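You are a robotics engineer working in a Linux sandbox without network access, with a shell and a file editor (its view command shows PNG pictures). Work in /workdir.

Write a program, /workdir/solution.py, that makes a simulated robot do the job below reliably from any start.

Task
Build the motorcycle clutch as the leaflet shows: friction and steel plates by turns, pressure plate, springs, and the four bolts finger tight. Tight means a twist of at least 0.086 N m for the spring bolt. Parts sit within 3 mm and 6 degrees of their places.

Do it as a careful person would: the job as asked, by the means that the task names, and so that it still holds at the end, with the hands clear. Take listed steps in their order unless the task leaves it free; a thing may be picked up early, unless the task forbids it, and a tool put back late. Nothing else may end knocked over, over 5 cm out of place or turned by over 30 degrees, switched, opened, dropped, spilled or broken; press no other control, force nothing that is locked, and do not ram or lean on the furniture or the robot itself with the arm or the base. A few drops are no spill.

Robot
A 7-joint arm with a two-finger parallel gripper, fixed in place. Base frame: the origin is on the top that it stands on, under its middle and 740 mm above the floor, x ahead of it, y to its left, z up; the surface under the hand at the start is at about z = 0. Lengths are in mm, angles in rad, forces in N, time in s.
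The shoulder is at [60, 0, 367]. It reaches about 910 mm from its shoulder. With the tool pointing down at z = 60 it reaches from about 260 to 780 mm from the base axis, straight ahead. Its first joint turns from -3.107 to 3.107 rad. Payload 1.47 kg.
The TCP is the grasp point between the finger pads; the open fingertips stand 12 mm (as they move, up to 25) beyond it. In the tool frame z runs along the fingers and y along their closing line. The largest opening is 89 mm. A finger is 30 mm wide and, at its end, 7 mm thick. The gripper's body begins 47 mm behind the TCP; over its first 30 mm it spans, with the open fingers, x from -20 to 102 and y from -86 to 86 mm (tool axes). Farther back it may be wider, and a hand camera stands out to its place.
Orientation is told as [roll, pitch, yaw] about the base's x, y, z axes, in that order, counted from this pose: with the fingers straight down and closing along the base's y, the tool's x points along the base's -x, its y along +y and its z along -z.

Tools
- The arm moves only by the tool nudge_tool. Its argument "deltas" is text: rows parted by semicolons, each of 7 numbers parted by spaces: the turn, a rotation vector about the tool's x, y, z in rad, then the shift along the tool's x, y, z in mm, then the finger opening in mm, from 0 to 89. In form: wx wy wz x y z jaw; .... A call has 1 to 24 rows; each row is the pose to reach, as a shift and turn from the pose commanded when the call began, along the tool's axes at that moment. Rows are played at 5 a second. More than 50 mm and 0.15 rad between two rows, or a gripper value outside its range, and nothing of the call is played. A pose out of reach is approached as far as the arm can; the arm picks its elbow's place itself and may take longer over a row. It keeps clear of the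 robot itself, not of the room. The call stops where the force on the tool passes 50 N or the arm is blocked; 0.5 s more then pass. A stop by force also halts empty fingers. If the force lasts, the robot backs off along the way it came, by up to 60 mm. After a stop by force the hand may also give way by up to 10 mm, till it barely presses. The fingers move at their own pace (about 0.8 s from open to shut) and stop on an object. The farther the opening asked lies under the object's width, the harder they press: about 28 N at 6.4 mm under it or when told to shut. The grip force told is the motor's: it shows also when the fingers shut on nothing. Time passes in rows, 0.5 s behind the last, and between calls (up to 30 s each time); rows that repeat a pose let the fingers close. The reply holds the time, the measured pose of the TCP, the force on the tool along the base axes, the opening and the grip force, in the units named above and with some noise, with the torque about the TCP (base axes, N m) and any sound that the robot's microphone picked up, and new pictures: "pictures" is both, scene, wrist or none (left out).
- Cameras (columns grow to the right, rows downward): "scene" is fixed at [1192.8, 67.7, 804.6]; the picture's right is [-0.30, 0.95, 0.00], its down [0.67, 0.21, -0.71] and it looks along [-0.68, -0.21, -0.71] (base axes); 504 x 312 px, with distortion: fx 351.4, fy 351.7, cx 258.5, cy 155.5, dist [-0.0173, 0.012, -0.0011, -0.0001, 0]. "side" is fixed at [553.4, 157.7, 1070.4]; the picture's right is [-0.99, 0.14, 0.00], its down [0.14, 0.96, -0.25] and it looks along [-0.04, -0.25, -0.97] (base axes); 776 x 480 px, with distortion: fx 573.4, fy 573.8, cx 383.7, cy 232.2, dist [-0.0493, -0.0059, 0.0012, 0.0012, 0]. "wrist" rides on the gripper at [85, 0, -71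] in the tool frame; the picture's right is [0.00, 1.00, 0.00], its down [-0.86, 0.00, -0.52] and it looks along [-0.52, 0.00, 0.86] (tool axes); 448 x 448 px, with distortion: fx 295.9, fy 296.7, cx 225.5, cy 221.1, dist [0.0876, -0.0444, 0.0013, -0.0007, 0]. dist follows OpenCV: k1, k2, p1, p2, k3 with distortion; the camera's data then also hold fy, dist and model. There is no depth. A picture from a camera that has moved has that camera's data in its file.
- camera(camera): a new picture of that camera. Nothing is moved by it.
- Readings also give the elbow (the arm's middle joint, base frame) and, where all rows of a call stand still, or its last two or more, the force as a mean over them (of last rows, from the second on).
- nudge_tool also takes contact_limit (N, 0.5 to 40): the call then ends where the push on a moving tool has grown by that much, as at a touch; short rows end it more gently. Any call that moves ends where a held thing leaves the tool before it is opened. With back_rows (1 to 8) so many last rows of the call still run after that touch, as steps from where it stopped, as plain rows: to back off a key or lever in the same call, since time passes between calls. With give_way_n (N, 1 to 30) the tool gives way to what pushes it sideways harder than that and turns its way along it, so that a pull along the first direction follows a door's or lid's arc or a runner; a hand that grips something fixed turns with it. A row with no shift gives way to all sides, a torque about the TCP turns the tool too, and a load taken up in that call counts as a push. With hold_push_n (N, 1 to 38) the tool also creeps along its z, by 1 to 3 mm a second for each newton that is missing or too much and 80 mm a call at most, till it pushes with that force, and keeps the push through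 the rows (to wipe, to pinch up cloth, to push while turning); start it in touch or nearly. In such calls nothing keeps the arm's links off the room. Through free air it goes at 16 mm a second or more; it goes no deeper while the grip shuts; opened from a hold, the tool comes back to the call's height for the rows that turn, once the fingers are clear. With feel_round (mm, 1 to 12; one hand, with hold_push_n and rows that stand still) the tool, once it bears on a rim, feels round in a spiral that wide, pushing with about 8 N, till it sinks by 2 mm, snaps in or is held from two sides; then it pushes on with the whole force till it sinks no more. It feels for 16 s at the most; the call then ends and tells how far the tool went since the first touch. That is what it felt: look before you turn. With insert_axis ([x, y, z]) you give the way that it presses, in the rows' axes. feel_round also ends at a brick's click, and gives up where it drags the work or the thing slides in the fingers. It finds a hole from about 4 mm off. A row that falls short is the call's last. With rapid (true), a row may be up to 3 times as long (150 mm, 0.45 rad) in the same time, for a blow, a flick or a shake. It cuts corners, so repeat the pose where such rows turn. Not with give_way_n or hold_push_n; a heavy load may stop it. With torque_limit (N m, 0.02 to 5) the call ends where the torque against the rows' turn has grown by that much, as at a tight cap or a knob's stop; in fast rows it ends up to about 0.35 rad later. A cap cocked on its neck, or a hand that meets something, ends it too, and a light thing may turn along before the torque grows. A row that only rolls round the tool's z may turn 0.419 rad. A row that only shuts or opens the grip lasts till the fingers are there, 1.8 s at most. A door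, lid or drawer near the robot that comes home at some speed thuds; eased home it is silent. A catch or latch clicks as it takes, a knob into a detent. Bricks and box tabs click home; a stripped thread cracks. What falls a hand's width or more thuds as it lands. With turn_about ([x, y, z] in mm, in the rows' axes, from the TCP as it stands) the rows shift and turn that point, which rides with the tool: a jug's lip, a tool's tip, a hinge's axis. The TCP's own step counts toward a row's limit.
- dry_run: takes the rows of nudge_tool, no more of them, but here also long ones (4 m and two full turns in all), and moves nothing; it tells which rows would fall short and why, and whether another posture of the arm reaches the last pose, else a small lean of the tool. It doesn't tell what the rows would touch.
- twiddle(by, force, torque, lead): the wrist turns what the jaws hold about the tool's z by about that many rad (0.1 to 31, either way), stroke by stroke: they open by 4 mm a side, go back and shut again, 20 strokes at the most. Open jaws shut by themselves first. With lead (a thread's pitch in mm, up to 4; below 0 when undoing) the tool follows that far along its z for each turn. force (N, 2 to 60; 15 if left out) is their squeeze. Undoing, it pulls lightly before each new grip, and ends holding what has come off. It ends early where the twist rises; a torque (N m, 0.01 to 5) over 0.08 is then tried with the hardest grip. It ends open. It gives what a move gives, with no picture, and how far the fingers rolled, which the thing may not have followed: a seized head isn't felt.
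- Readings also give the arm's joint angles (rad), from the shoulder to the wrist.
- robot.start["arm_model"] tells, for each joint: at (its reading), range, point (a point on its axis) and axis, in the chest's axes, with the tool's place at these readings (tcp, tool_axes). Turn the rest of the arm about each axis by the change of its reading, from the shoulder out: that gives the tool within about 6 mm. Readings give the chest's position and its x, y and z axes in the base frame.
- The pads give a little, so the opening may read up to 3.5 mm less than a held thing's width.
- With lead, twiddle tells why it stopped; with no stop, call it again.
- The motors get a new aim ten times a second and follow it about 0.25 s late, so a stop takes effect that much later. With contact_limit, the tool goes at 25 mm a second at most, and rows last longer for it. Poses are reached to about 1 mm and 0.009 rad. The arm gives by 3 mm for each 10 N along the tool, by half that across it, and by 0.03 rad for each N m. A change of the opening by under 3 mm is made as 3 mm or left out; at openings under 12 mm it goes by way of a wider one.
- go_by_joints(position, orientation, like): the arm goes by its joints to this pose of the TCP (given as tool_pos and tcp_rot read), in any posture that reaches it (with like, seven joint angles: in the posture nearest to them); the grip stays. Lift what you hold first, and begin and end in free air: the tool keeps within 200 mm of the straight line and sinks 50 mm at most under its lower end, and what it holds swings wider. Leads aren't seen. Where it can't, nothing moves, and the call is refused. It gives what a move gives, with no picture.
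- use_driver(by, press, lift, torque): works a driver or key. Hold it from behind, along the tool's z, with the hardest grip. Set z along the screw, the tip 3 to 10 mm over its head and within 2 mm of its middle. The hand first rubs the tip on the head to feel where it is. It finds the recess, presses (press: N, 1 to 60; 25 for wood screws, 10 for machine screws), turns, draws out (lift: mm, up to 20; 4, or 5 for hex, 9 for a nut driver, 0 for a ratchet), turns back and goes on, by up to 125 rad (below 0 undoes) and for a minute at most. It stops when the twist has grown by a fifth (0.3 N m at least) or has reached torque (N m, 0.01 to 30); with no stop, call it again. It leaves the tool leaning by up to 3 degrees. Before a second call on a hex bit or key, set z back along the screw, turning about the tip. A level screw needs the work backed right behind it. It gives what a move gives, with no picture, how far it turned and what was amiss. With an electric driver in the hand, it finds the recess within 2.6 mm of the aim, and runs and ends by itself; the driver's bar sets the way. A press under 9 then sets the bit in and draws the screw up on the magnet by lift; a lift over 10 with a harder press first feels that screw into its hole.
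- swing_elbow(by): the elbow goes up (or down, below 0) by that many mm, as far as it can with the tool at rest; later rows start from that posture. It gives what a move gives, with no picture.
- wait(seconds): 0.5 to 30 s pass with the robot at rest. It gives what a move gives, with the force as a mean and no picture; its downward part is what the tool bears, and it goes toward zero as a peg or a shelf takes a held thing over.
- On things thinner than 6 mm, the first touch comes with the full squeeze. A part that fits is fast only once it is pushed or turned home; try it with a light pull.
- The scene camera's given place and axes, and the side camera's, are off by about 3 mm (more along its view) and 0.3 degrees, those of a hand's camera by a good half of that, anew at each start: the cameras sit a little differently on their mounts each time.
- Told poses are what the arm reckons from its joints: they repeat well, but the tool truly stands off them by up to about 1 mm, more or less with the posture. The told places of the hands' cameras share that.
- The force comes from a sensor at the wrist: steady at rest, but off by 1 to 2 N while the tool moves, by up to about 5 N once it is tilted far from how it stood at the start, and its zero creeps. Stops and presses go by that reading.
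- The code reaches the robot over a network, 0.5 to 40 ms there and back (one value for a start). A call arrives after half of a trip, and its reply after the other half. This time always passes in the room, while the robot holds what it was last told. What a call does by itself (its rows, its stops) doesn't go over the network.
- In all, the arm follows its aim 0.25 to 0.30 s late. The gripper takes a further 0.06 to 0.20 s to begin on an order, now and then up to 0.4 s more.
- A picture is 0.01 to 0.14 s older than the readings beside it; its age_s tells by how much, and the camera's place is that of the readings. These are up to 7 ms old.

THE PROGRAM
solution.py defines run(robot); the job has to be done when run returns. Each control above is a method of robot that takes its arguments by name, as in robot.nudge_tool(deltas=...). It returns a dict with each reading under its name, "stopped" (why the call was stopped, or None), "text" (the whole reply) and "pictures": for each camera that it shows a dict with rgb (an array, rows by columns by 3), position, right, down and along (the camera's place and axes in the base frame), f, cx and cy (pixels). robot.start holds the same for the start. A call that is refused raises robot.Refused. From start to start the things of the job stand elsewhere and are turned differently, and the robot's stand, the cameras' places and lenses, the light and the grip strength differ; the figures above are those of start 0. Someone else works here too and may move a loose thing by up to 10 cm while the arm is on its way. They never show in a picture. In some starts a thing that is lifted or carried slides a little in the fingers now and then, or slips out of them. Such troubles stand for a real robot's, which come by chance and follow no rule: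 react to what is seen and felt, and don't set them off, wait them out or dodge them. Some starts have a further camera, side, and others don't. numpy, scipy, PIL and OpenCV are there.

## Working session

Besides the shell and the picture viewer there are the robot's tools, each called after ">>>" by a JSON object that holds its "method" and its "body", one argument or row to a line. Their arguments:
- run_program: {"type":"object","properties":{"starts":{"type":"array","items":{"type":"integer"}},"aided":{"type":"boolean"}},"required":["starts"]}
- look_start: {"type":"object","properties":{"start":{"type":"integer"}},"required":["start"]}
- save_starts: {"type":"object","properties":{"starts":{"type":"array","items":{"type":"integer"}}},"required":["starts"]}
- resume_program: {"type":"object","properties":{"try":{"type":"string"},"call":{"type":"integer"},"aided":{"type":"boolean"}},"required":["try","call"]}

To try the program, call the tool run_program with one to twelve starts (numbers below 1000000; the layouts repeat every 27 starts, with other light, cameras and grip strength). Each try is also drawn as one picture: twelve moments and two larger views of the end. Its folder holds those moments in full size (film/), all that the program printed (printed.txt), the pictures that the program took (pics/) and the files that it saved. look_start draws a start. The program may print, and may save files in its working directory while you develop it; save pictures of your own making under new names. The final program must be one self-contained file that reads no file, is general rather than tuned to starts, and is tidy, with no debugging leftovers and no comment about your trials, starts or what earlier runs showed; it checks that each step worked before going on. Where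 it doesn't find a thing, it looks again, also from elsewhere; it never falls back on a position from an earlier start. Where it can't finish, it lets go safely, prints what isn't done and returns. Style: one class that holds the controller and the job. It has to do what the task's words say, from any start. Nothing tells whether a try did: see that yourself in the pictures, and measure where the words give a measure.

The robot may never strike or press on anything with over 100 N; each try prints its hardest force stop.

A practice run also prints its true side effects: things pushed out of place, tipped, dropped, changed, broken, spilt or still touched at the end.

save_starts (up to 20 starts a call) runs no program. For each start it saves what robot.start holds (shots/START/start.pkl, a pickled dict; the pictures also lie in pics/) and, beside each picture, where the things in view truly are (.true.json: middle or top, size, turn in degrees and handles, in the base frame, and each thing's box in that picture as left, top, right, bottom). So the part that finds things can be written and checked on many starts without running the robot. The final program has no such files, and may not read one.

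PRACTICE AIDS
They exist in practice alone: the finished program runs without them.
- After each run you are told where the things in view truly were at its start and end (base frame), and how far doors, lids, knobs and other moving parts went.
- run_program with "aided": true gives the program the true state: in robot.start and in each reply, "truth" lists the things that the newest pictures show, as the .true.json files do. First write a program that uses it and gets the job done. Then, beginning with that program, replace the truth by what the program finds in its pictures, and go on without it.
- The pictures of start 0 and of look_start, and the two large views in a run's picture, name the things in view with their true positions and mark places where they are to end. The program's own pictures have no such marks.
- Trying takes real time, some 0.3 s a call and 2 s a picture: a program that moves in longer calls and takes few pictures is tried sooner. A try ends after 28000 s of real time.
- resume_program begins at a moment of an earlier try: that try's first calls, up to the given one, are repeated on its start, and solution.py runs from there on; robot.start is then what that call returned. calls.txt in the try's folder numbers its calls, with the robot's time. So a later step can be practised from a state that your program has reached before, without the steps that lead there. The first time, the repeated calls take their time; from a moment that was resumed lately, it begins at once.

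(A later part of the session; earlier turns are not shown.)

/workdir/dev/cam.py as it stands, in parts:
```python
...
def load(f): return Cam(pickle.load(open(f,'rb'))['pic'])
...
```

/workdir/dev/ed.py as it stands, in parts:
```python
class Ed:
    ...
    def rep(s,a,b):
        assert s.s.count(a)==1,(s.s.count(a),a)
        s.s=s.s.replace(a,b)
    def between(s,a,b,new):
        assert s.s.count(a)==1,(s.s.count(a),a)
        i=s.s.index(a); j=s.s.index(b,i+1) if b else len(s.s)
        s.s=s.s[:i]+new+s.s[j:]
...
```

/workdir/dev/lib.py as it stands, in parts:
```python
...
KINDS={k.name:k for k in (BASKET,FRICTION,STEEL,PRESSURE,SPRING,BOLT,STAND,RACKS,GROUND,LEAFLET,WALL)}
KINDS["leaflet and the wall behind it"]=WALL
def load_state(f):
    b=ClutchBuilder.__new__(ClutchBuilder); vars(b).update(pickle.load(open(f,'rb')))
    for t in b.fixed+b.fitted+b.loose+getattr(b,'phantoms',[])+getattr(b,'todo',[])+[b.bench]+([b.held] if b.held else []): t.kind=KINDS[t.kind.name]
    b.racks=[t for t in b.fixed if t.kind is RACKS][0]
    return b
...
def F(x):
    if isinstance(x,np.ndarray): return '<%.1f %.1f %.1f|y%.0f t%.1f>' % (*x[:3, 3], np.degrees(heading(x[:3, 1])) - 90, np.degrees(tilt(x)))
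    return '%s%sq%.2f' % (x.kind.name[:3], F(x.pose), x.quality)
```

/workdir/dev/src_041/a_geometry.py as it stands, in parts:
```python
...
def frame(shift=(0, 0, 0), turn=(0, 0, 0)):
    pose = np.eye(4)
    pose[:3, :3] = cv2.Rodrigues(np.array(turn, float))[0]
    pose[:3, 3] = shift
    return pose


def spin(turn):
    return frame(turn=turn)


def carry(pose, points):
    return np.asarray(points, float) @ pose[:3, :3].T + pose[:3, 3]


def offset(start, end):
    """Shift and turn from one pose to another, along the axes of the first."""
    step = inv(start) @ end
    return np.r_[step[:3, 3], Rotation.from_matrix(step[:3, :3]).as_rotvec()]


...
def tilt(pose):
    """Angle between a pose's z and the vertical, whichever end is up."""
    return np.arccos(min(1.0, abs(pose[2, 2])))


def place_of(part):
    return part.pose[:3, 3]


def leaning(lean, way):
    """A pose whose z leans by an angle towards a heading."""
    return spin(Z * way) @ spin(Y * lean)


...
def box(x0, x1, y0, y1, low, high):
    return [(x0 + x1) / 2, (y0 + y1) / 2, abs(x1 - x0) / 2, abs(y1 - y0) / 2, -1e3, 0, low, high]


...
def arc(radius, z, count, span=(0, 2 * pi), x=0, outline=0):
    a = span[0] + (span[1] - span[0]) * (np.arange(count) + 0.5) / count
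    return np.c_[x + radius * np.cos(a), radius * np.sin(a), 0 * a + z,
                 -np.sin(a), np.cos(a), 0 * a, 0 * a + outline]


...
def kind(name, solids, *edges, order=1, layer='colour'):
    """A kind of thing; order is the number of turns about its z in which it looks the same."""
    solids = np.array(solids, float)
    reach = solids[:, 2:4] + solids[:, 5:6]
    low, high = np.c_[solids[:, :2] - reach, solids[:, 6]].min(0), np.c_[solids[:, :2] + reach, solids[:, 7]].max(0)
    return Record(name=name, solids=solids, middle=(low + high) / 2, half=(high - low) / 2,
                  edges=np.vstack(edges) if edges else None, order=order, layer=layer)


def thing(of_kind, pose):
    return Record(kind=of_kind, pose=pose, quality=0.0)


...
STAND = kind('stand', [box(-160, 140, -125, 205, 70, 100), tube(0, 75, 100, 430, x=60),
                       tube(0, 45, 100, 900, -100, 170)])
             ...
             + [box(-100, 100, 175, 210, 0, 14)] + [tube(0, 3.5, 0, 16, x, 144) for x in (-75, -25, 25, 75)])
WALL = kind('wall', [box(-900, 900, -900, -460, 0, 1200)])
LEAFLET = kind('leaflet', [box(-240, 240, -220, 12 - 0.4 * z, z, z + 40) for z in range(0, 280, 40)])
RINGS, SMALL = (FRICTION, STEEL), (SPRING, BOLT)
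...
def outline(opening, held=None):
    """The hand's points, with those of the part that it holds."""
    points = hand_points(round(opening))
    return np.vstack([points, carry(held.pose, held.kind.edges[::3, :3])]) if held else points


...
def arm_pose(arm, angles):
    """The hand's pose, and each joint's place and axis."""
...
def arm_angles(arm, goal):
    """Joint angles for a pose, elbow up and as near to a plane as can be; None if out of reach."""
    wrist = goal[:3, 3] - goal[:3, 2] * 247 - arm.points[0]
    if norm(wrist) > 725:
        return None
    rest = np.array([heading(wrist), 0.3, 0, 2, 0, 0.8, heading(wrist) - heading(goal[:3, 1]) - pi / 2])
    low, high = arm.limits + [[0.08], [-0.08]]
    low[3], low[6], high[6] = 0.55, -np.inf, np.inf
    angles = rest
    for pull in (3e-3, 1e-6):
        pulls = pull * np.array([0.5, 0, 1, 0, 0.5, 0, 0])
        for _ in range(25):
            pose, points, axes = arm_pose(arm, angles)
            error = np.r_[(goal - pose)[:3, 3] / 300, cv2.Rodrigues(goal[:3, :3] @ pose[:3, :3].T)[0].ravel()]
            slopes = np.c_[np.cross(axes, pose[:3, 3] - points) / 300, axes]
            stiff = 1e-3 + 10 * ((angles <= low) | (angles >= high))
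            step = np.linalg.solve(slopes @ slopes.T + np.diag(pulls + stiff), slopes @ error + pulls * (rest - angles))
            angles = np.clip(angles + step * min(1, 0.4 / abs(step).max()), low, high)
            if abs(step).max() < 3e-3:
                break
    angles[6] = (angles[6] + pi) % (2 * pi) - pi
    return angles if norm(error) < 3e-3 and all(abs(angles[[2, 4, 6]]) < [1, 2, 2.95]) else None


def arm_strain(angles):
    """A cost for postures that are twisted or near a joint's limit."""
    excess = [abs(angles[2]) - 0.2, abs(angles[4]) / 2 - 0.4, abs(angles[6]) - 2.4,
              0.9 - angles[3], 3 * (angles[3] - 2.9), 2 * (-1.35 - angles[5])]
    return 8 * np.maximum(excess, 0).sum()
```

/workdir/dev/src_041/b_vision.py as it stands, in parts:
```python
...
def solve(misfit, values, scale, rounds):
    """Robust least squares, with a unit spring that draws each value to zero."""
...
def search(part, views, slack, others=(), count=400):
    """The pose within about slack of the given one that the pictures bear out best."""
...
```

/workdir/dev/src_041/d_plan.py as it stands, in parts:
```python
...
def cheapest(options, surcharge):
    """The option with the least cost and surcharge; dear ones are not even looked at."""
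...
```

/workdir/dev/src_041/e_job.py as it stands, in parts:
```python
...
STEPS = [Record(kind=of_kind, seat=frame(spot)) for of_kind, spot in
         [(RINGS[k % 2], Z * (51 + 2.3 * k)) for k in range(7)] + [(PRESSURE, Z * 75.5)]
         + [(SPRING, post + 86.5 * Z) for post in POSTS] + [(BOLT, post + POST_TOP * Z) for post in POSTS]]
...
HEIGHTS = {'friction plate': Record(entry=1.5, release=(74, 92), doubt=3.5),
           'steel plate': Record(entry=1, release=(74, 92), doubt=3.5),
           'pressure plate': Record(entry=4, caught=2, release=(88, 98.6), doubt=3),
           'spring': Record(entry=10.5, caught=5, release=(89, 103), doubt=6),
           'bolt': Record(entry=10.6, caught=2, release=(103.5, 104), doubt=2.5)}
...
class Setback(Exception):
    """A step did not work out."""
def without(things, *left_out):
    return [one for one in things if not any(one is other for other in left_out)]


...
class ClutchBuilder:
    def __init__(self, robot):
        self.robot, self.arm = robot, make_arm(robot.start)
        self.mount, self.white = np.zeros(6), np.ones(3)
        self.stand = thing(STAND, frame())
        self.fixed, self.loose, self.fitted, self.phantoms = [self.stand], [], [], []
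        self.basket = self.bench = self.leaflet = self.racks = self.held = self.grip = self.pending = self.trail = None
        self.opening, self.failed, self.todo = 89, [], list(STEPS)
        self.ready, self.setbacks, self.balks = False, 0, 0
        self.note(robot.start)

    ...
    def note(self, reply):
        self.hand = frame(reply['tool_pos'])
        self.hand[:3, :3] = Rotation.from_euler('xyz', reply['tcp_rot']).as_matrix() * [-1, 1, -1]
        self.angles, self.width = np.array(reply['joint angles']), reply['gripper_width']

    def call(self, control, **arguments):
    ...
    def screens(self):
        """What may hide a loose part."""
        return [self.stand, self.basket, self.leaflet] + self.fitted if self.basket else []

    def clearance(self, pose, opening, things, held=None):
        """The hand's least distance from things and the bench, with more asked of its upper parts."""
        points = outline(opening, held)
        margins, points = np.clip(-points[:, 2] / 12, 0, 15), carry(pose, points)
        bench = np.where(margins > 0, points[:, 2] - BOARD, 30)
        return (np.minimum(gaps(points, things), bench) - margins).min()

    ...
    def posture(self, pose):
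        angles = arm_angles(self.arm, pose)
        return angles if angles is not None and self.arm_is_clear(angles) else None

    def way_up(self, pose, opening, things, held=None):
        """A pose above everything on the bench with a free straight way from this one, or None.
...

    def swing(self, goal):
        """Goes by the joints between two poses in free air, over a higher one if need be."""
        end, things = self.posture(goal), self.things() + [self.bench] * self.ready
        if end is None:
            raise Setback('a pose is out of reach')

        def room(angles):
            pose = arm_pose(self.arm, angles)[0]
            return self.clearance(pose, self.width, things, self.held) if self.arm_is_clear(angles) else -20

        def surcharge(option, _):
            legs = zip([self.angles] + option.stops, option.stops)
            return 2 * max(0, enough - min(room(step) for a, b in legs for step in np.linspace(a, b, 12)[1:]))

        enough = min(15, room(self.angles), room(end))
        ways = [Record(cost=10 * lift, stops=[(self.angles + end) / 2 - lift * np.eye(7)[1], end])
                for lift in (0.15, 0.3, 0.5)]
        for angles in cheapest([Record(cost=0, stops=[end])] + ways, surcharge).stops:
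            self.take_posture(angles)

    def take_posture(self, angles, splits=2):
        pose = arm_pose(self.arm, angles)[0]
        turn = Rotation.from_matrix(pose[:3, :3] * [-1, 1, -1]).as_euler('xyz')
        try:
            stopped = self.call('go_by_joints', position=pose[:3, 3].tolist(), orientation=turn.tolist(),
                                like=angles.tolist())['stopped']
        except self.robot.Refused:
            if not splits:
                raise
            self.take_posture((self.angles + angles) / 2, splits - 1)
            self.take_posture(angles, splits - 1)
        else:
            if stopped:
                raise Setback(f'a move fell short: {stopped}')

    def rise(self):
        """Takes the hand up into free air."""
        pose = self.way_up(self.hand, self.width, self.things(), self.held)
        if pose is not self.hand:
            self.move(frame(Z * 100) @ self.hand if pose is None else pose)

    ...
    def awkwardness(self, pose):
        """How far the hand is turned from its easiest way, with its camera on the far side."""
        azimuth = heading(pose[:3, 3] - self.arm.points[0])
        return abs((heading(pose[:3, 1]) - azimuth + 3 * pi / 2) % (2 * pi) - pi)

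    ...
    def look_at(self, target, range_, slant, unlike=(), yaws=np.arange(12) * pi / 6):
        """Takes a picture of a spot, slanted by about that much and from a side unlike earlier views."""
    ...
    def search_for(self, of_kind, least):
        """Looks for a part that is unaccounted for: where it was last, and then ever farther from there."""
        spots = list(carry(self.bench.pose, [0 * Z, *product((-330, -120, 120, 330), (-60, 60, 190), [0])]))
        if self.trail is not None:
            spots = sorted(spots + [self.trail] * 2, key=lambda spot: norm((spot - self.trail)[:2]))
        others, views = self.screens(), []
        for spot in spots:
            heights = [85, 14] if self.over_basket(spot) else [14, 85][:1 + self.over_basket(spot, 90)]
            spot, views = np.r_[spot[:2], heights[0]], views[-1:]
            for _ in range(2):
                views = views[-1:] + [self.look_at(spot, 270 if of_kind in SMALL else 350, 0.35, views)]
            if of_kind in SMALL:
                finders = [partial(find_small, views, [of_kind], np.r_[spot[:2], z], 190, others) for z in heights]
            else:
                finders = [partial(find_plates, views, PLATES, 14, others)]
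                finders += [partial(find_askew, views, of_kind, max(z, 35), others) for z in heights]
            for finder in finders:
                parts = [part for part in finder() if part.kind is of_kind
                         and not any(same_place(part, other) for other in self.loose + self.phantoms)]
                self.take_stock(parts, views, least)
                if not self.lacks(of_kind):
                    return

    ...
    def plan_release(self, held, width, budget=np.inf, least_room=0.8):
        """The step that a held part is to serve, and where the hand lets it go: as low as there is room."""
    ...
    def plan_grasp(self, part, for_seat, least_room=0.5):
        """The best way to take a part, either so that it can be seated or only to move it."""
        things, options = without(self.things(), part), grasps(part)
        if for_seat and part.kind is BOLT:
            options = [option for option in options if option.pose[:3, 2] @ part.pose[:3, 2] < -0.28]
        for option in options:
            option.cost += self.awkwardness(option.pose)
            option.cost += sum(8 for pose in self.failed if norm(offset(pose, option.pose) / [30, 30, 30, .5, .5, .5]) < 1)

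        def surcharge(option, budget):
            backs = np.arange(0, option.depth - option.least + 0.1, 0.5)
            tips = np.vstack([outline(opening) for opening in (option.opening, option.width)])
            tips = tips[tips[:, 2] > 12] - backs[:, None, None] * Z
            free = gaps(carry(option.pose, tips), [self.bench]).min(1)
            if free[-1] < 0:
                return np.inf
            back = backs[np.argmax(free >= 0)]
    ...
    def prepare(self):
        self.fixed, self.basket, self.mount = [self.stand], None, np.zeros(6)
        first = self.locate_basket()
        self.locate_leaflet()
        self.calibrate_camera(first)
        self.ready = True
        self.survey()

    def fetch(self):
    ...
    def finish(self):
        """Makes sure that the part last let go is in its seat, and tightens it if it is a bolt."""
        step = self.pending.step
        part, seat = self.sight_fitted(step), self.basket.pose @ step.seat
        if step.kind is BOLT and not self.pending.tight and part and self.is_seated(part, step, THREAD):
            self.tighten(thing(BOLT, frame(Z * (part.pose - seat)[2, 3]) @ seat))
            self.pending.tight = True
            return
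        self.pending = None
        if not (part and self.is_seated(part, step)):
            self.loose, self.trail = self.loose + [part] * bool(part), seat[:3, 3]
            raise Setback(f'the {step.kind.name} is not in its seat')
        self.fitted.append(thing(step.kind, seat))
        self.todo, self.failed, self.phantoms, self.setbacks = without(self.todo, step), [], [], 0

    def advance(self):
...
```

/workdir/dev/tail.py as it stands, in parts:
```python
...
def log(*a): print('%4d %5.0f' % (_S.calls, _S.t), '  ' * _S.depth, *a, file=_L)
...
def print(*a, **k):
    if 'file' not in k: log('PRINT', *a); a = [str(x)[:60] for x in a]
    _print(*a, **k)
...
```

```bash
cd /workdir; python3 - <<'E'
import re,glob,numpy as np,cv2
np.set_printoptions(precision=2,suppress=True,linewidth=170)
A=[]
for f in sorted(glob.glob('runs/03[7-9]_*/log.txt')+glob.glob('runs/04*/log.txt')):
    for l in open(f):
        m=re.search(r' (pick|place)  .*\[([-\d. ]+)\]\]',l)
        if m: A.append((f[5:-8],m.group(1),np.array(m.group(2).split(),float)))
a=np.array([x[2] for x in A]); print(len(a)); print(np.percentile(a,[0,0.3,1,50,99,99.7,100],axis=0))
for x in A:
    if abs(x[2][2])>0.55 or x[2][5]<-0.9 or x[2][1]>1.4: print(x)
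ims=[cv2.resize(cv2.imread(glob.glob(f'shots/{s}/pics/*scene.png')[0]),None,fx=.62,fy=.62,interpolation=cv2.INTER_AREA) for s in range(27) if glob.glob(f'shots/{s}/pics/*scene.png')]
while len(ims)%5: ims.append(ims[0]*0)
cv2.imwrite('v/m.png',np.vstack([np.hstack(ims[i:i+5]) for i in range(0,len(ims),5)]))
E
```

```text
1673
[[-1.6  -0.7  -2.1   0.6  -2.1  -1.6  -2.7 ]
 [-1.1   0.1  -0.4   0.6  -1.3  -1.5  -2.29]
 [-1.    0.1  -0.2   0.7  -0.73 -0.53 -1.6 ]
 [ 0.1   0.4   0.    2.2   0.    0.6   0.  ]
 [ 1.    1.4   0.1   3.    0.5   1.8   2.53]
 [ 1.2   1.4   0.2   3.    0.9   1.9   2.7 ]
 [ 1.9   1.5   0.5   3.1   1.9   2.2   2.9 ]]
('037_start54', 'place', array([-0.2,  0.7, -0. ,  2.9,  0.2, -1.4,  0.1]))
('037_start55', 'pick', array([ 0.1,  0.7, -0.9,  2.9, -0.9, -0.8,  0.8]))
('037_start55', 'place', array([-0.6,  0.9, -0. ,  2.7, -0.1, -1.5, -0. ]))
('037_start55', 'place', array([-0.1,  1.1, -0.4,  2.6,  0.4, -1.6,  0.5]))
('037_start58', 'place', array([ 0.2,  0.7,  0. ,  2.9, -0.1, -1.3, -0. ]))
('037_start58', 'place', array([ 0.3,  0.8,  0. ,  2.8,  0. , -1.5,  0. ]))
('038_start64', 'place', array([-0.6,  0.6, -0. ,  2.9, -0.1, -1.3, -0. ]))
('039_start76', 'pick', array([ 1.9, -0.7, -2.1,  2.8, -1.9,  0.5,  1. ]))
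('039_start82', 'place', array([-1.2,  1.2,  0.4,  2.5, -0.4, -1.6, -0.6]))
('039_start85', 'place', array([ 0.2,  0.8, -0. ,  2.8, -0.1, -1.5, -0. ]))
('039_start85', 'place', array([ 0.4,  0.6, -0. ,  2.8,  0.1, -1.2,  0. ]))
('040_start107', 'place', array([ 0.2,  0.8,  0. ,  2.8, -0.1, -1.5, -0.1]))
('040_start91', 'place', array([-0.4,  0.7, -0. ,  2.9,  0.1, -1.4,  0.1]))
('041_start112', 'place', array([ 0.4,  0.6, -0. ,  2.8,  0.1, -1.2,  0. ]))
('041_start118', 'place', array([-1. ,  1.5,  0.3,  0.6,  0.4,  2.2, -2.5]))
('041_start92', 'place', array([ 0.2,  0.7,  0. ,  2.8, -0.1, -1.4, -0.1]))
```

View /workdir/v/m.png

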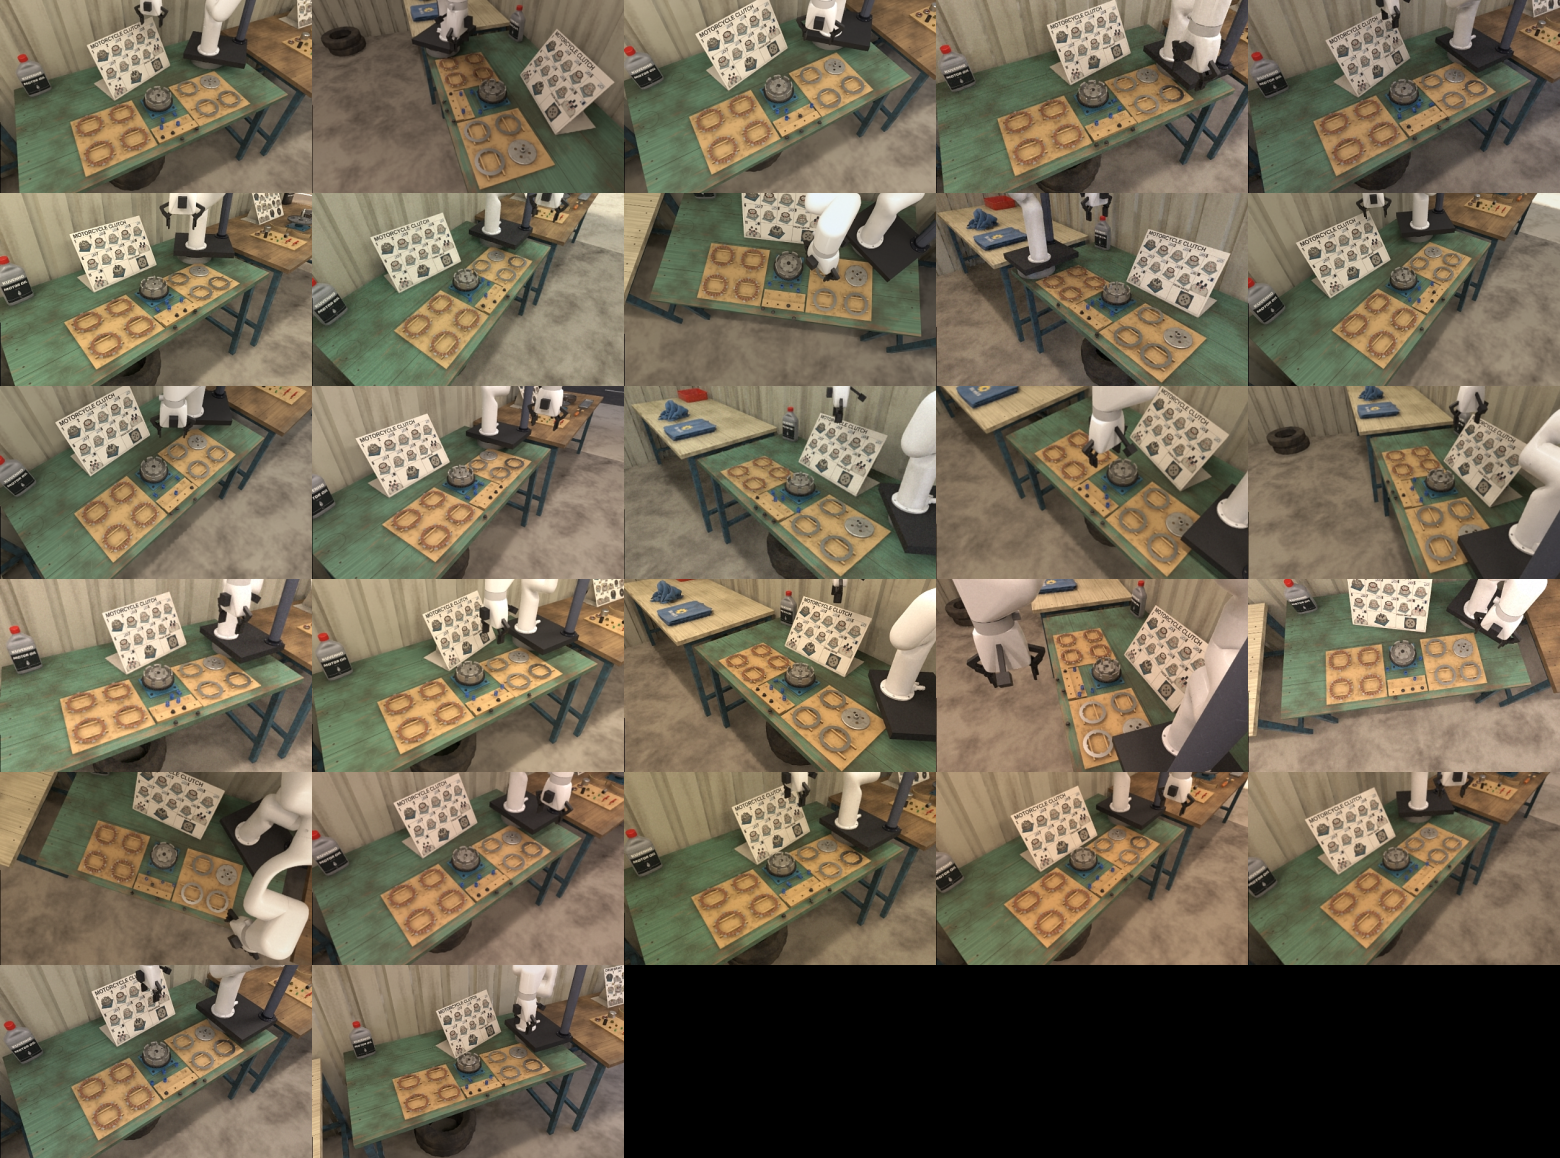

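```bash
cd /workdir; python3 - <<'E'
exec(open('/workdir/dev/ed.py').read())
with Ed('src/a_geometry.py') as e:
    e.rep("WALL = kind('wall', [box(-900, 900, -900, -460, 0, 1200)])","WALL = kind('wall and what stands along it', [box(-900, 900, -900, -460, 0, 1200), box(-900, 900, -460, -290, 0, 280)])")
    e.rep("all(abs(angles[[2, 4, 6]]) < [1, 2, 2.95])","all(abs(angles[[1, 2, 4, 6]]) < [1.55, 0.6, 2, 2.95])")
    e.rep('''def arm_strain(angles):''','''def joint_ways(start, end):
    """Ways between two postures as lists of stops: straight, arched, and with the arm drawn up high."""
    middle = (start + end) / 2
    high = [np.r_[angles[0], 0, 0, 1.8, 0, 1.1, angles[6]] for angles in (start, middle, end)]
    arched = [Record(cost=10 * lift, stops=[middle - lift * np.eye(7)[1], end]) for lift in (0.15, 0.3, 0.5)]
    return [Record(cost=0, stops=[end]), *arched,
            Record(cost=12, stops=[high[1], end]), Record(cost=15, stops=[high[0], high[2], end])]


def arm_strain(angles):''')
with Ed('src/e_job.py') as e:
    e.between("    def swing(self, goal):","    def rise(self):",'''    def swing(self, goal):
        """Goes by the joints between two poses in free air; a refused way is followed by a high one."""
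        end, things = self.posture(goal), self.things() + [self.bench] * self.ready
        if end is None:
            raise Setback('a pose is out of reach')

        def room(angles):
            return self.clearance(arm_pose(self.arm, angles)[0], self.width, things, self.held)

        def surcharge(way, _):
            legs = zip([self.angles] + way.stops, way.stops)
            path = [step for a, b in legs for step in np.linspace(a, b, 15)[1:]]
            least, ends = min(map(room, path)), min(15, room(self.angles), room(end))
            if least < min(ends - 2, 5) or not all(map(self.arm_is_clear, path[2:])):
                return np.inf
            return 2 * max(0, ends - least)

        for choice in (slice(None), slice(-1, None)):
            way = cheapest(joint_ways(self.angles, end)[choice], surcharge)
            if way and all(self.take_posture(angles) for angles in way.stops):
                return
        raise Setback('there is no free way')

    def take_posture(self, angles, splits=2):
        """Goes to a posture, in shorter legs if need be; tells whether the arm found a way."""
        pose = arm_pose(self.arm, angles)[0]
        turn = Rotation.from_matrix(pose[:3, :3] * [-1, 1, -1]).as_euler('xyz')
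        try:
            stopped = self.call('go_by_joints', position=pose[:3, 3].tolist(), orientation=turn.tolist(),
                                like=angles.tolist())['stopped']
        except self.robot.Refused:
            stops = ((self.angles + angles) / 2, angles)
            return splits > 0 and all(self.take_posture(stop, splits - 1) for stop in stops)
        if stopped:
            raise Setback(f'a move fell short: {stopped}')
        return True

''')
    e.rep("""        if self.trail is not None:
            spots = sorted(spots + [self.trail] * 2, key=lambda spot: norm((spot - self.trail)[:2]))
        others, views = self.screens(), []
        for spot in spots:
""","""        others, views = self.screens(), []
        for spot in sorted(spots + [self.trail] * 2, key=lambda spot: norm((spot - self.trail)[:2])):
""")
    e.rep("""            for _ in range(2):
                views = views[-1:] + [self.look_at(spot, 270 if of_kind in SMALL else 350, 0.35, views)]
""","""            try:
                for _ in range(2):
                    views = views[-1:] + [self.look_at(spot, 270 if of_kind in SMALL else 350, 0.35, views)]
            except Setback as trouble:
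                print(f'A spot is left out of the search: {trouble}.')
                continue
""")
    e.rep("""        self.todo, self.failed, self.phantoms, self.setbacks = without(self.todo, step), [], [], 0
""","""        self.todo = without(self.todo, step)
        self.start_afresh()

    def start_afresh(self):
        \"\"\"Forgets the troubles with the last part.\"\"\"
        self.failed, self.phantoms, self.setbacks, self.trail = [], [], 0, carry(self.bench.pose, 170 * Y)
""")
    e.rep("""        self.ready = True
""","""        self.ready = True
        self.start_afresh()
""")
E
sed -i 's/^KINDS\["leaflet and the wall behind it"\]=WALL/KINDS["leaflet and the wall behind it"]=KINDS["wall"]=WALL/' dev/lib.py
cat > dev/t46.py <<'E'
import sys,re,collections
exec(open('/workdir/dev/lib.py').read())
from multiprocessing import Pool
def f(run):
    states=sorted(int(re.findall(r'state(\d+)',f)[0]) for f in glob.glob(run+'/state*.pkl'))
    b=load_state(run+'/state%d.pkl'%states[1]); C=collections.Counter(); out=[]
    ds=[pickle.load(open(f,'rb')) for f in sorted(glob.glob(run+'/v*.pkl'))]
    ds=[d for d in ds if d['call']>states[1]]
    stops=[]
    def tp(a): stops.append(a); return True
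    b.take_posture=tp
    for d,e in zip(ds,ds[1:]):
        if norm(offset(d['hand'],e['hand'])[:3])<45 and norm(offset(d['hand'],e['hand'])[3:])<.1: continue
        T=[thing(KINDS[n],p) for n,p in e['things']]; b.things=lambda: T
        b.held=e['held'] and thing(KINDS[e['held'][0]],e['held'][1]); b.width=e['jaw']
        A=b.way_up(d['hand'],b.width,T,b.held); B=b.way_up(e['hand'],b.width,T,b.held)
        if A is None or B is None or b.posture(A) is None or b.posture(B) is None: C['nopose']+=1; out.append('nopose %d %s %s'%(e['call'],F(d['hand']),F(e['hand']))); continue
        b.angles=b.posture(A); stops.clear()
        try: b.swing(B); C[len(stops),bool(stops[0][3]==1.8)]+=1
        except Setback as s: C['fail']+=1; out.append('fail %d %s %s'%(e['call'],b.angles,b.posture(B)))
    return run,dict(C),out
with Pool(2) as p:
    for r,C,o in p.imap(f,sorted(glob.glob('runs/041_*'))): print(r,C,*o,sep='\n   ' if o else ' ')
E
OMP_NUM_THREADS=1 timeout 550 python3 dev/t46.py
```

```text
runs/041_start112
   {(1, False): 88, 'nopose': 2, (2, False): 1}
   nopose 319 <174.9 175.8 183.3|y-0 t17.3> <222.1 -16.9 161.1|y-60 t48.5>
   nopose 323 <222.1 -16.9 161.1|y-60 t48.5> <160.2 339.3 178.2|y-60 t5.5>
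runs/041_start113
   {(1, False): 76, 'nopose': 2}
   nopose 319 <531.7 -207.7 61.8|y-134 t6.8> <459.5 -271.9 100.1|y-178 t61.9>
   nopose 332 <459.5 -271.9 100.1|y-178 t61.9> <553.9 -127.7 109.8|y-210 t5.7>
runs/041_start114 {(1, False): 78}
runs/041_start115 {(1, False): 81}
runs/041_start116 {(1, False): 93, (2, False): 1}
runs/041_start117 {(1, False): 99}
runs/041_start118 {(1, False): 77}
runs/041_start119 {(1, False): 84}
runs/041_start120
   {(1, False): 147, 'nopose': 2}
   nopose 798 <867.0 -258.0 78.3|y-210 t48.8> <848.4 -287.0 68.2|y-180 t57.1>
   nopose 801 <848.4 -287.0 68.2|y-180 t57.1> <846.4 -245.7 160.8|y-210 t48.6>
runs/041_start86 {(1, False): 79, (2, False): 12}
runs/041_start91 {(1, False): 74}
runs/041_start92 {(1, False): 102, (2, False): 2}
```

```bash
cd /workdir; grep -n 'def joint_ways\|def start_afresh\|def take_posture' src/*.py; cat > dev/t47.py <<'E'
exec(open('/workdir/dev/lib.py').read())
import collections
b=load_state('runs/041_start113/state311.pkl')
plan=b.plan_release(b.held,b.width); print('plan',plan and (F(plan.pose),b.posture(frame(Z*plan.rise)@plan.pose)))
stops=[]
b.take_posture=lambda a: stops.append(a) or True
# the old, contorted goal must now get a safe way or none
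old=np.array([-1.86,1.74,0.8,2.83,-0.54,-1.58,-1.52]); keep=b.posture; b.posture=lambda p: old
b.angles=np.array([-0.2,0.52,-0.06,1.82,-0.26,0.99,-0.84])
try: b.swing(None); print([F(arm_pose(b.arm,a)[0]) for a in stops])
except Setback as s: print('refused:',s)
b.posture=keep; b.held=None; b.width=30
rng=np.random.default_rng(0); P=[]
while len(P)<80:
    p=frame(carry(b.bench.pose,[rng.uniform(-400,400),rng.uniform(-90,250),0])+Z*rng.uniform(60,140))@leaning(rng.uniform(0,1.35),rng.uniform(0,7))@spin(Y*pi)@spin(Z*rng.uniform(0,7))
    if b.clearance(p,30,b.things())<2 or b.posture(p) is None: continue
    p=b.way_up(p,30,b.things())
    if p is not None and b.posture(p) is not None: P.append(p)
C=collections.Counter(); low=[]
for p,q in zip(P,P[1:]):
    b.angles=b.posture(p); stops.clear()
    try:
        b.swing(q); C[len(stops),bool(stops[0][3]==1.8)]+=1
        low.append(min(carry(arm_pose(b.arm,s)[0],outline(30))[:,2].min() for a,c in zip([b.angles]+stops,stops) for s in np.linspace(a,c,40)))
    except Setback: C['fail']+=1; print(b.angles,b.posture(q))
print(C,np.sort(low)[:8])
E
python3 dev/t47.py
```

```text
src/a_geometry.py:284:def joint_ways(start, end):
src/e_job.py:170:    def take_posture(self, angles, splits=2):
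src/e_job.py:756:    def start_afresh(self):
plan ('<447.7 -253.3 85.3|y-75 t76.2>', array([-0.91,  1.54,  0.17,  0.57,  0.44,  2.23, -2.58]))
refused: there is no free way
Counter({(1, False): 79}) [16.59 28.87 65.96 66.78 73.43 74.77 85.03 87.28]
```

```bash
cd /workdir; python3 - <<'E'
exec(open('/workdir/dev/ed.py').read())
with Ed('src/e_job.py') as e:
    e.rep("end, things = self.posture(goal), self.things() + [self.bench] * self.ready\n","end, things, points = self.posture(goal), self.things(), outline(self.width, self.held)\n")
    e.rep("""            return self.clearance(arm_pose(self.arm, angles)[0], self.width, things, self.held)
""","""            pose = arm_pose(self.arm, angles)[0]
            return min(self.clearance(pose, self.width, things, self.held), carry(pose, points)[:, 2].min() - 75)
""")
E
python3 dev/t47.py; OMP_NUM_THREADS=1 timeout 500 python3 dev/t46.py | grep -v '  nopose'; sed -n 1,12p dev/t31.py | cut -c1-160
```

```text
plan ('<447.7 -253.3 85.3|y-75 t76.2>', array([-0.91,  1.54,  0.17,  0.57,  0.44,  2.23, -2.58]))
refused: there is no free way
Counter({(1, False): 73, (2, False): 6}) [ 81.07  83.89  85.03  87.28  88.22  96.42 100.77 100.79]
runs/041_start112
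   {(1, False): 88, 'nopose': 2, (2, False): 1}
runs/041_start113
   {(1, False): 75, 'nopose': 2, (2, False): 1}
runs/041_start114 {(1, False): 78}
runs/041_start115 {(1, False): 81}
runs/041_start116 {(1, False): 90, (2, False): 4}
runs/041_start117 {(1, False): 99}
runs/041_start118 {(1, False): 77}
runs/041_start119 {(1, False): 84}
runs/041_start120
   {(1, False): 140, (2, False): 7, 'nopose': 2}
runs/041_start86 {(1, False): 79, (2, False): 12}
runs/041_start91 {(1, False): 74}
runs/041_start92 {(1, False): 102, (2, False): 2}
# offline: lying bolts -> (regrasp) -> release, for layouts x last seat
exec(open('/workdir/dev/plan_all.py').read().split("if __name__")[0])
rng=np.random.default_rng(int(sys.argv[1]))
def jitter(p,mm,rad): return frame(p[:3,3]+rng.normal(0,mm,3)*[1,1,.3])@spin(rng.normal(0,rad,3))@frame(-p[:3,3])@p
for s in map(int,sys.argv[2:]):
  for last in (3,3,2):
    b=world(s); b.ready=True; b.loose=[]; b.racks=b.fixed[-1]
    b.todo=[b.open_steps(BOLT)[last]]; b.fitted=[thing(st.kind,b.basket.pose@st.seat) for st in STEPS if st is not b.todo[0]]
    while True:
        u,v=rng.uniform(-400,400),rng.uniform(-80,260)
        z=9.3+(6 if distance(carry(b.bench.pose,[u,v,3.]),b.bench)<0 else 0)
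        pose=b.bench.pose@frame([u,v,z])@leaning(1.94,rng.uniform(0,2*pi))
```

```bash
cd /workdir; cat src/*.py > v/all.py; awk 'length>118{print FILENAME":"FNR": "$0}' src/*.py; python3 -m pyflakes v/all.py 2>&1 | head; python3 - <<'E'
import re,collections
s=open('/workdir/v/all.py').read()
c=collections.Counter(re.findall(r'[A-Za-z_]\w+',re.sub(r'""".*?"""|#.*','',s)))
names=set(re.findall(r'def (\w+)',s))|set(re.findall(r'^([A-Z_]+)\b',s,re.M))|set(re.findall(r'self\.(\w+)',s))
print([n for n in names if c[n]<2])
E
grep -n 'phantoms\|self.ready\|self.grip\b' src/e_job.py | cut -c1-150
```

```text
src/a_geometry.py:180: WALL = kind('wall and what stands along it', [box(-900, 900, -900, -460, 0, 1200), box(-900, 900, -460, -290, 0, 280)])
src/a_geometry.py:276:             step = np.linalg.solve(slopes @ slopes.T + np.diag(pulls + stiff), slopes @ error + pulls * (rest - angles))
src/e_job.py:42:         self.basket = self.bench = self.leaflet = self.racks = self.held = self.grip = self.pending = self.trail = None
src/e_job.py:327:             points = np.vstack([points, *(carry(part.pose, arc(radius, -3, 16)[:, :3]) for radius in (10, 22, 34, 46))])
src/e_job.py:437:             if angles is None or self.clearance(over, width, things) < 0.5 or self.way_up(over, width, things) is None:
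src/e_job.py:450:             option.cost += sum(8 for pose in self.failed if norm(offset(pose, option.pose) / [30, 30, 30, .5, .5, .5]) < 1)
src/e_job.py:591:             cost = arm_strain(angles) + sum(max(0, 130 - norm(place_of(part) - laid[:3, 3])) for part in self.loose) / 4
src/e_job.py:711:         return np.hypot(x, y) < 2.5 and -3 < z < HEIGHTS[part.kind.name].doubt + play and tilt(part.pose) < (0.2 if part.kind in SMALL else 0.06)
python3.13: No module named pyflakes
['X', '__init__', 'run']
41:        self.fixed, self.loose, self.fitted, self.phantoms = [self.stand], [], [], []
42:        self.basket = self.bench = self.leaflet = self.racks = self.held = self.grip = self.pending = self.trail = None
44:        self.ready, self.setbacks, self.balks = False, 0, 0
358:                         and not any(same_place(part, other) for other in self.loose + self.phantoms)]
379:            self.phantoms.append(part)
399:            self.phantoms = []
500:        held, self.grip = thing(part.kind, inv(self.hand) @ part.pose), self.hand
574:        axis, options = (self.grip @ self.held.pose)[:3, 2], []
575:        grip = spin(np.cross(axis * np.sign(axis[2]), Z) * (of_kind in PLATES)) @ self.grip
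718:        self.ready = True
759:        self.failed, self.phantoms, self.setbacks, self.trail = [], [], 0, carry(self.bench.pose, 170 * Y)
764:        if not self.ready:
```

```bash
cd /workdir; python3 - <<'E'
exec(open('/workdir/dev/ed.py').read())
with Ed('src/a_geometry.py') as e:
    e.rep("WALL = kind('wall and what stands along it', [box(-900, 900, -900, -460, 0, 1200), box(-900, 900, -460, -290, 0, 280)])",
          "WALL = kind('wall and what stands along it',\n            [box(-900, 900, -900, -460, 0, 1200), box(-900, 900, -460, -290, 0, 280)])")
    e.rep("""            step = np.linalg.solve(slopes @ slopes.T + np.diag(pulls + stiff), slopes @ error + pulls * (rest - angles))
""","""            step = np.linalg.solve(slopes @ slopes.T + np.diag(pulls + stiff),
                                   slopes @ error + pulls * (rest - angles))
""")
    e.rep("""    low, high = np.c_[solids[:, :2] - reach, solids[:, 6]].min(0), np.c_[solids[:, :2] + reach, solids[:, 7]].max(0)
""","""    low = np.c_[solids[:, :2] - reach, solids[:, 6]].min(0)
    high = np.c_[solids[:, :2] + reach, solids[:, 7]].max(0)
""")
with Ed('src/e_job.py') as e:
    e.between("        self.mount, self.white = np.zeros(6), np.ones(3)","        self.note(robot.start)","""        self.mount, self.white = np.zeros(6), np.ones(3)  # the wrist camera's misplacement and colour cast
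        self.stand = thing(STAND, frame())
        self.basket = self.bench = self.leaflet = self.racks = None
        self.fixed, self.loose, self.fitted, self.todo = [self.stand], [], [], list(STEPS)
        self.ready, self.opening = False, 89
        self.held = self.grip = None  # the held part in the hand's frame; the hand's pose as it took it
        self.pending = None  # the step whose part has been let go but not yet checked
        self.trail = None  # where a search begins
        self.failed, self.phantoms = [], []  # grasps already tried; sightings that came to nothing
        self.setbacks = self.balks = 0
""")
    e.rep("""            points = np.vstack([points, *(carry(part.pose, arc(radius, -3, 16)[:, :3]) for radius in (10, 22, 34, 46))])
""","""            underside = np.vstack([arc(radius, -3, 16)[:, :3] for radius in (10, 22, 34, 46)])
            points = np.vstack([points, carry(part.pose, underside)])
""")
    e.rep("""            if angles is None or self.clearance(over, width, things) < 0.5 or self.way_up(over, width, things) is None:
""","""            if (angles is None or self.clearance(over, width, things) < 0.5
                    or self.way_up(over, width, things) is None):
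""")
    e.rep("""            option.cost += self.awkwardness(option.pose)
            option.cost += sum(8 for pose in self.failed if norm(offset(pose, option.pose) / [30, 30, 30, .5, .5, .5]) < 1)
""","""            repeats = sum(norm(offset(pose, option.pose) / np.repeat([30, 0.5], 3)) < 1 for pose in self.failed)
            option.cost += self.awkwardness(option.pose) + 8 * repeats
""")
    e.rep("""            cost = arm_strain(angles) + sum(max(0, 130 - norm(place_of(part) - laid[:3, 3])) for part in self.loose) / 4
""","""            crowding = sum(max(0, 130 - norm(place_of(part) - laid[:3, 3])) for part in self.loose)
            cost = arm_strain(angles) + crowding / 4
""")
    e.rep("""        return np.hypot(x, y) < 2.5 and -3 < z < HEIGHTS[part.kind.name].doubt + play and tilt(part.pose) < (0.2 if part.kind in SMALL else 0.06)
""","""        level = tilt(part.pose) < (0.2 if part.kind in SMALL else 0.06)
        return level and np.hypot(x, y) < 2.5 and -3 < z < HEIGHTS[part.kind.name].doubt + play
""")
E
sed -i "s/KINDS\[\"wall\"\]=WALL/KINDS[\"wall\"]=WALL/" dev/lib.py; dev/mk; cp -r src dev/src_042; ls dev/hook.py; python3 dev/t47.py
```

```text
plan ('<447.7 -253.3 85.3|y-75 t76.2>', array([-0.91,  1.54,  0.17,  0.57,  0.44,  2.23, -2.58]))
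refused: there is no free way
Counter({(1, False): 73, (2, False): 6}) [ 81.07  83.89  85.03  87.28  88.22  96.42 100.77 100.79]ls: cannot access 'dev/hook.py': No such file or directory
```

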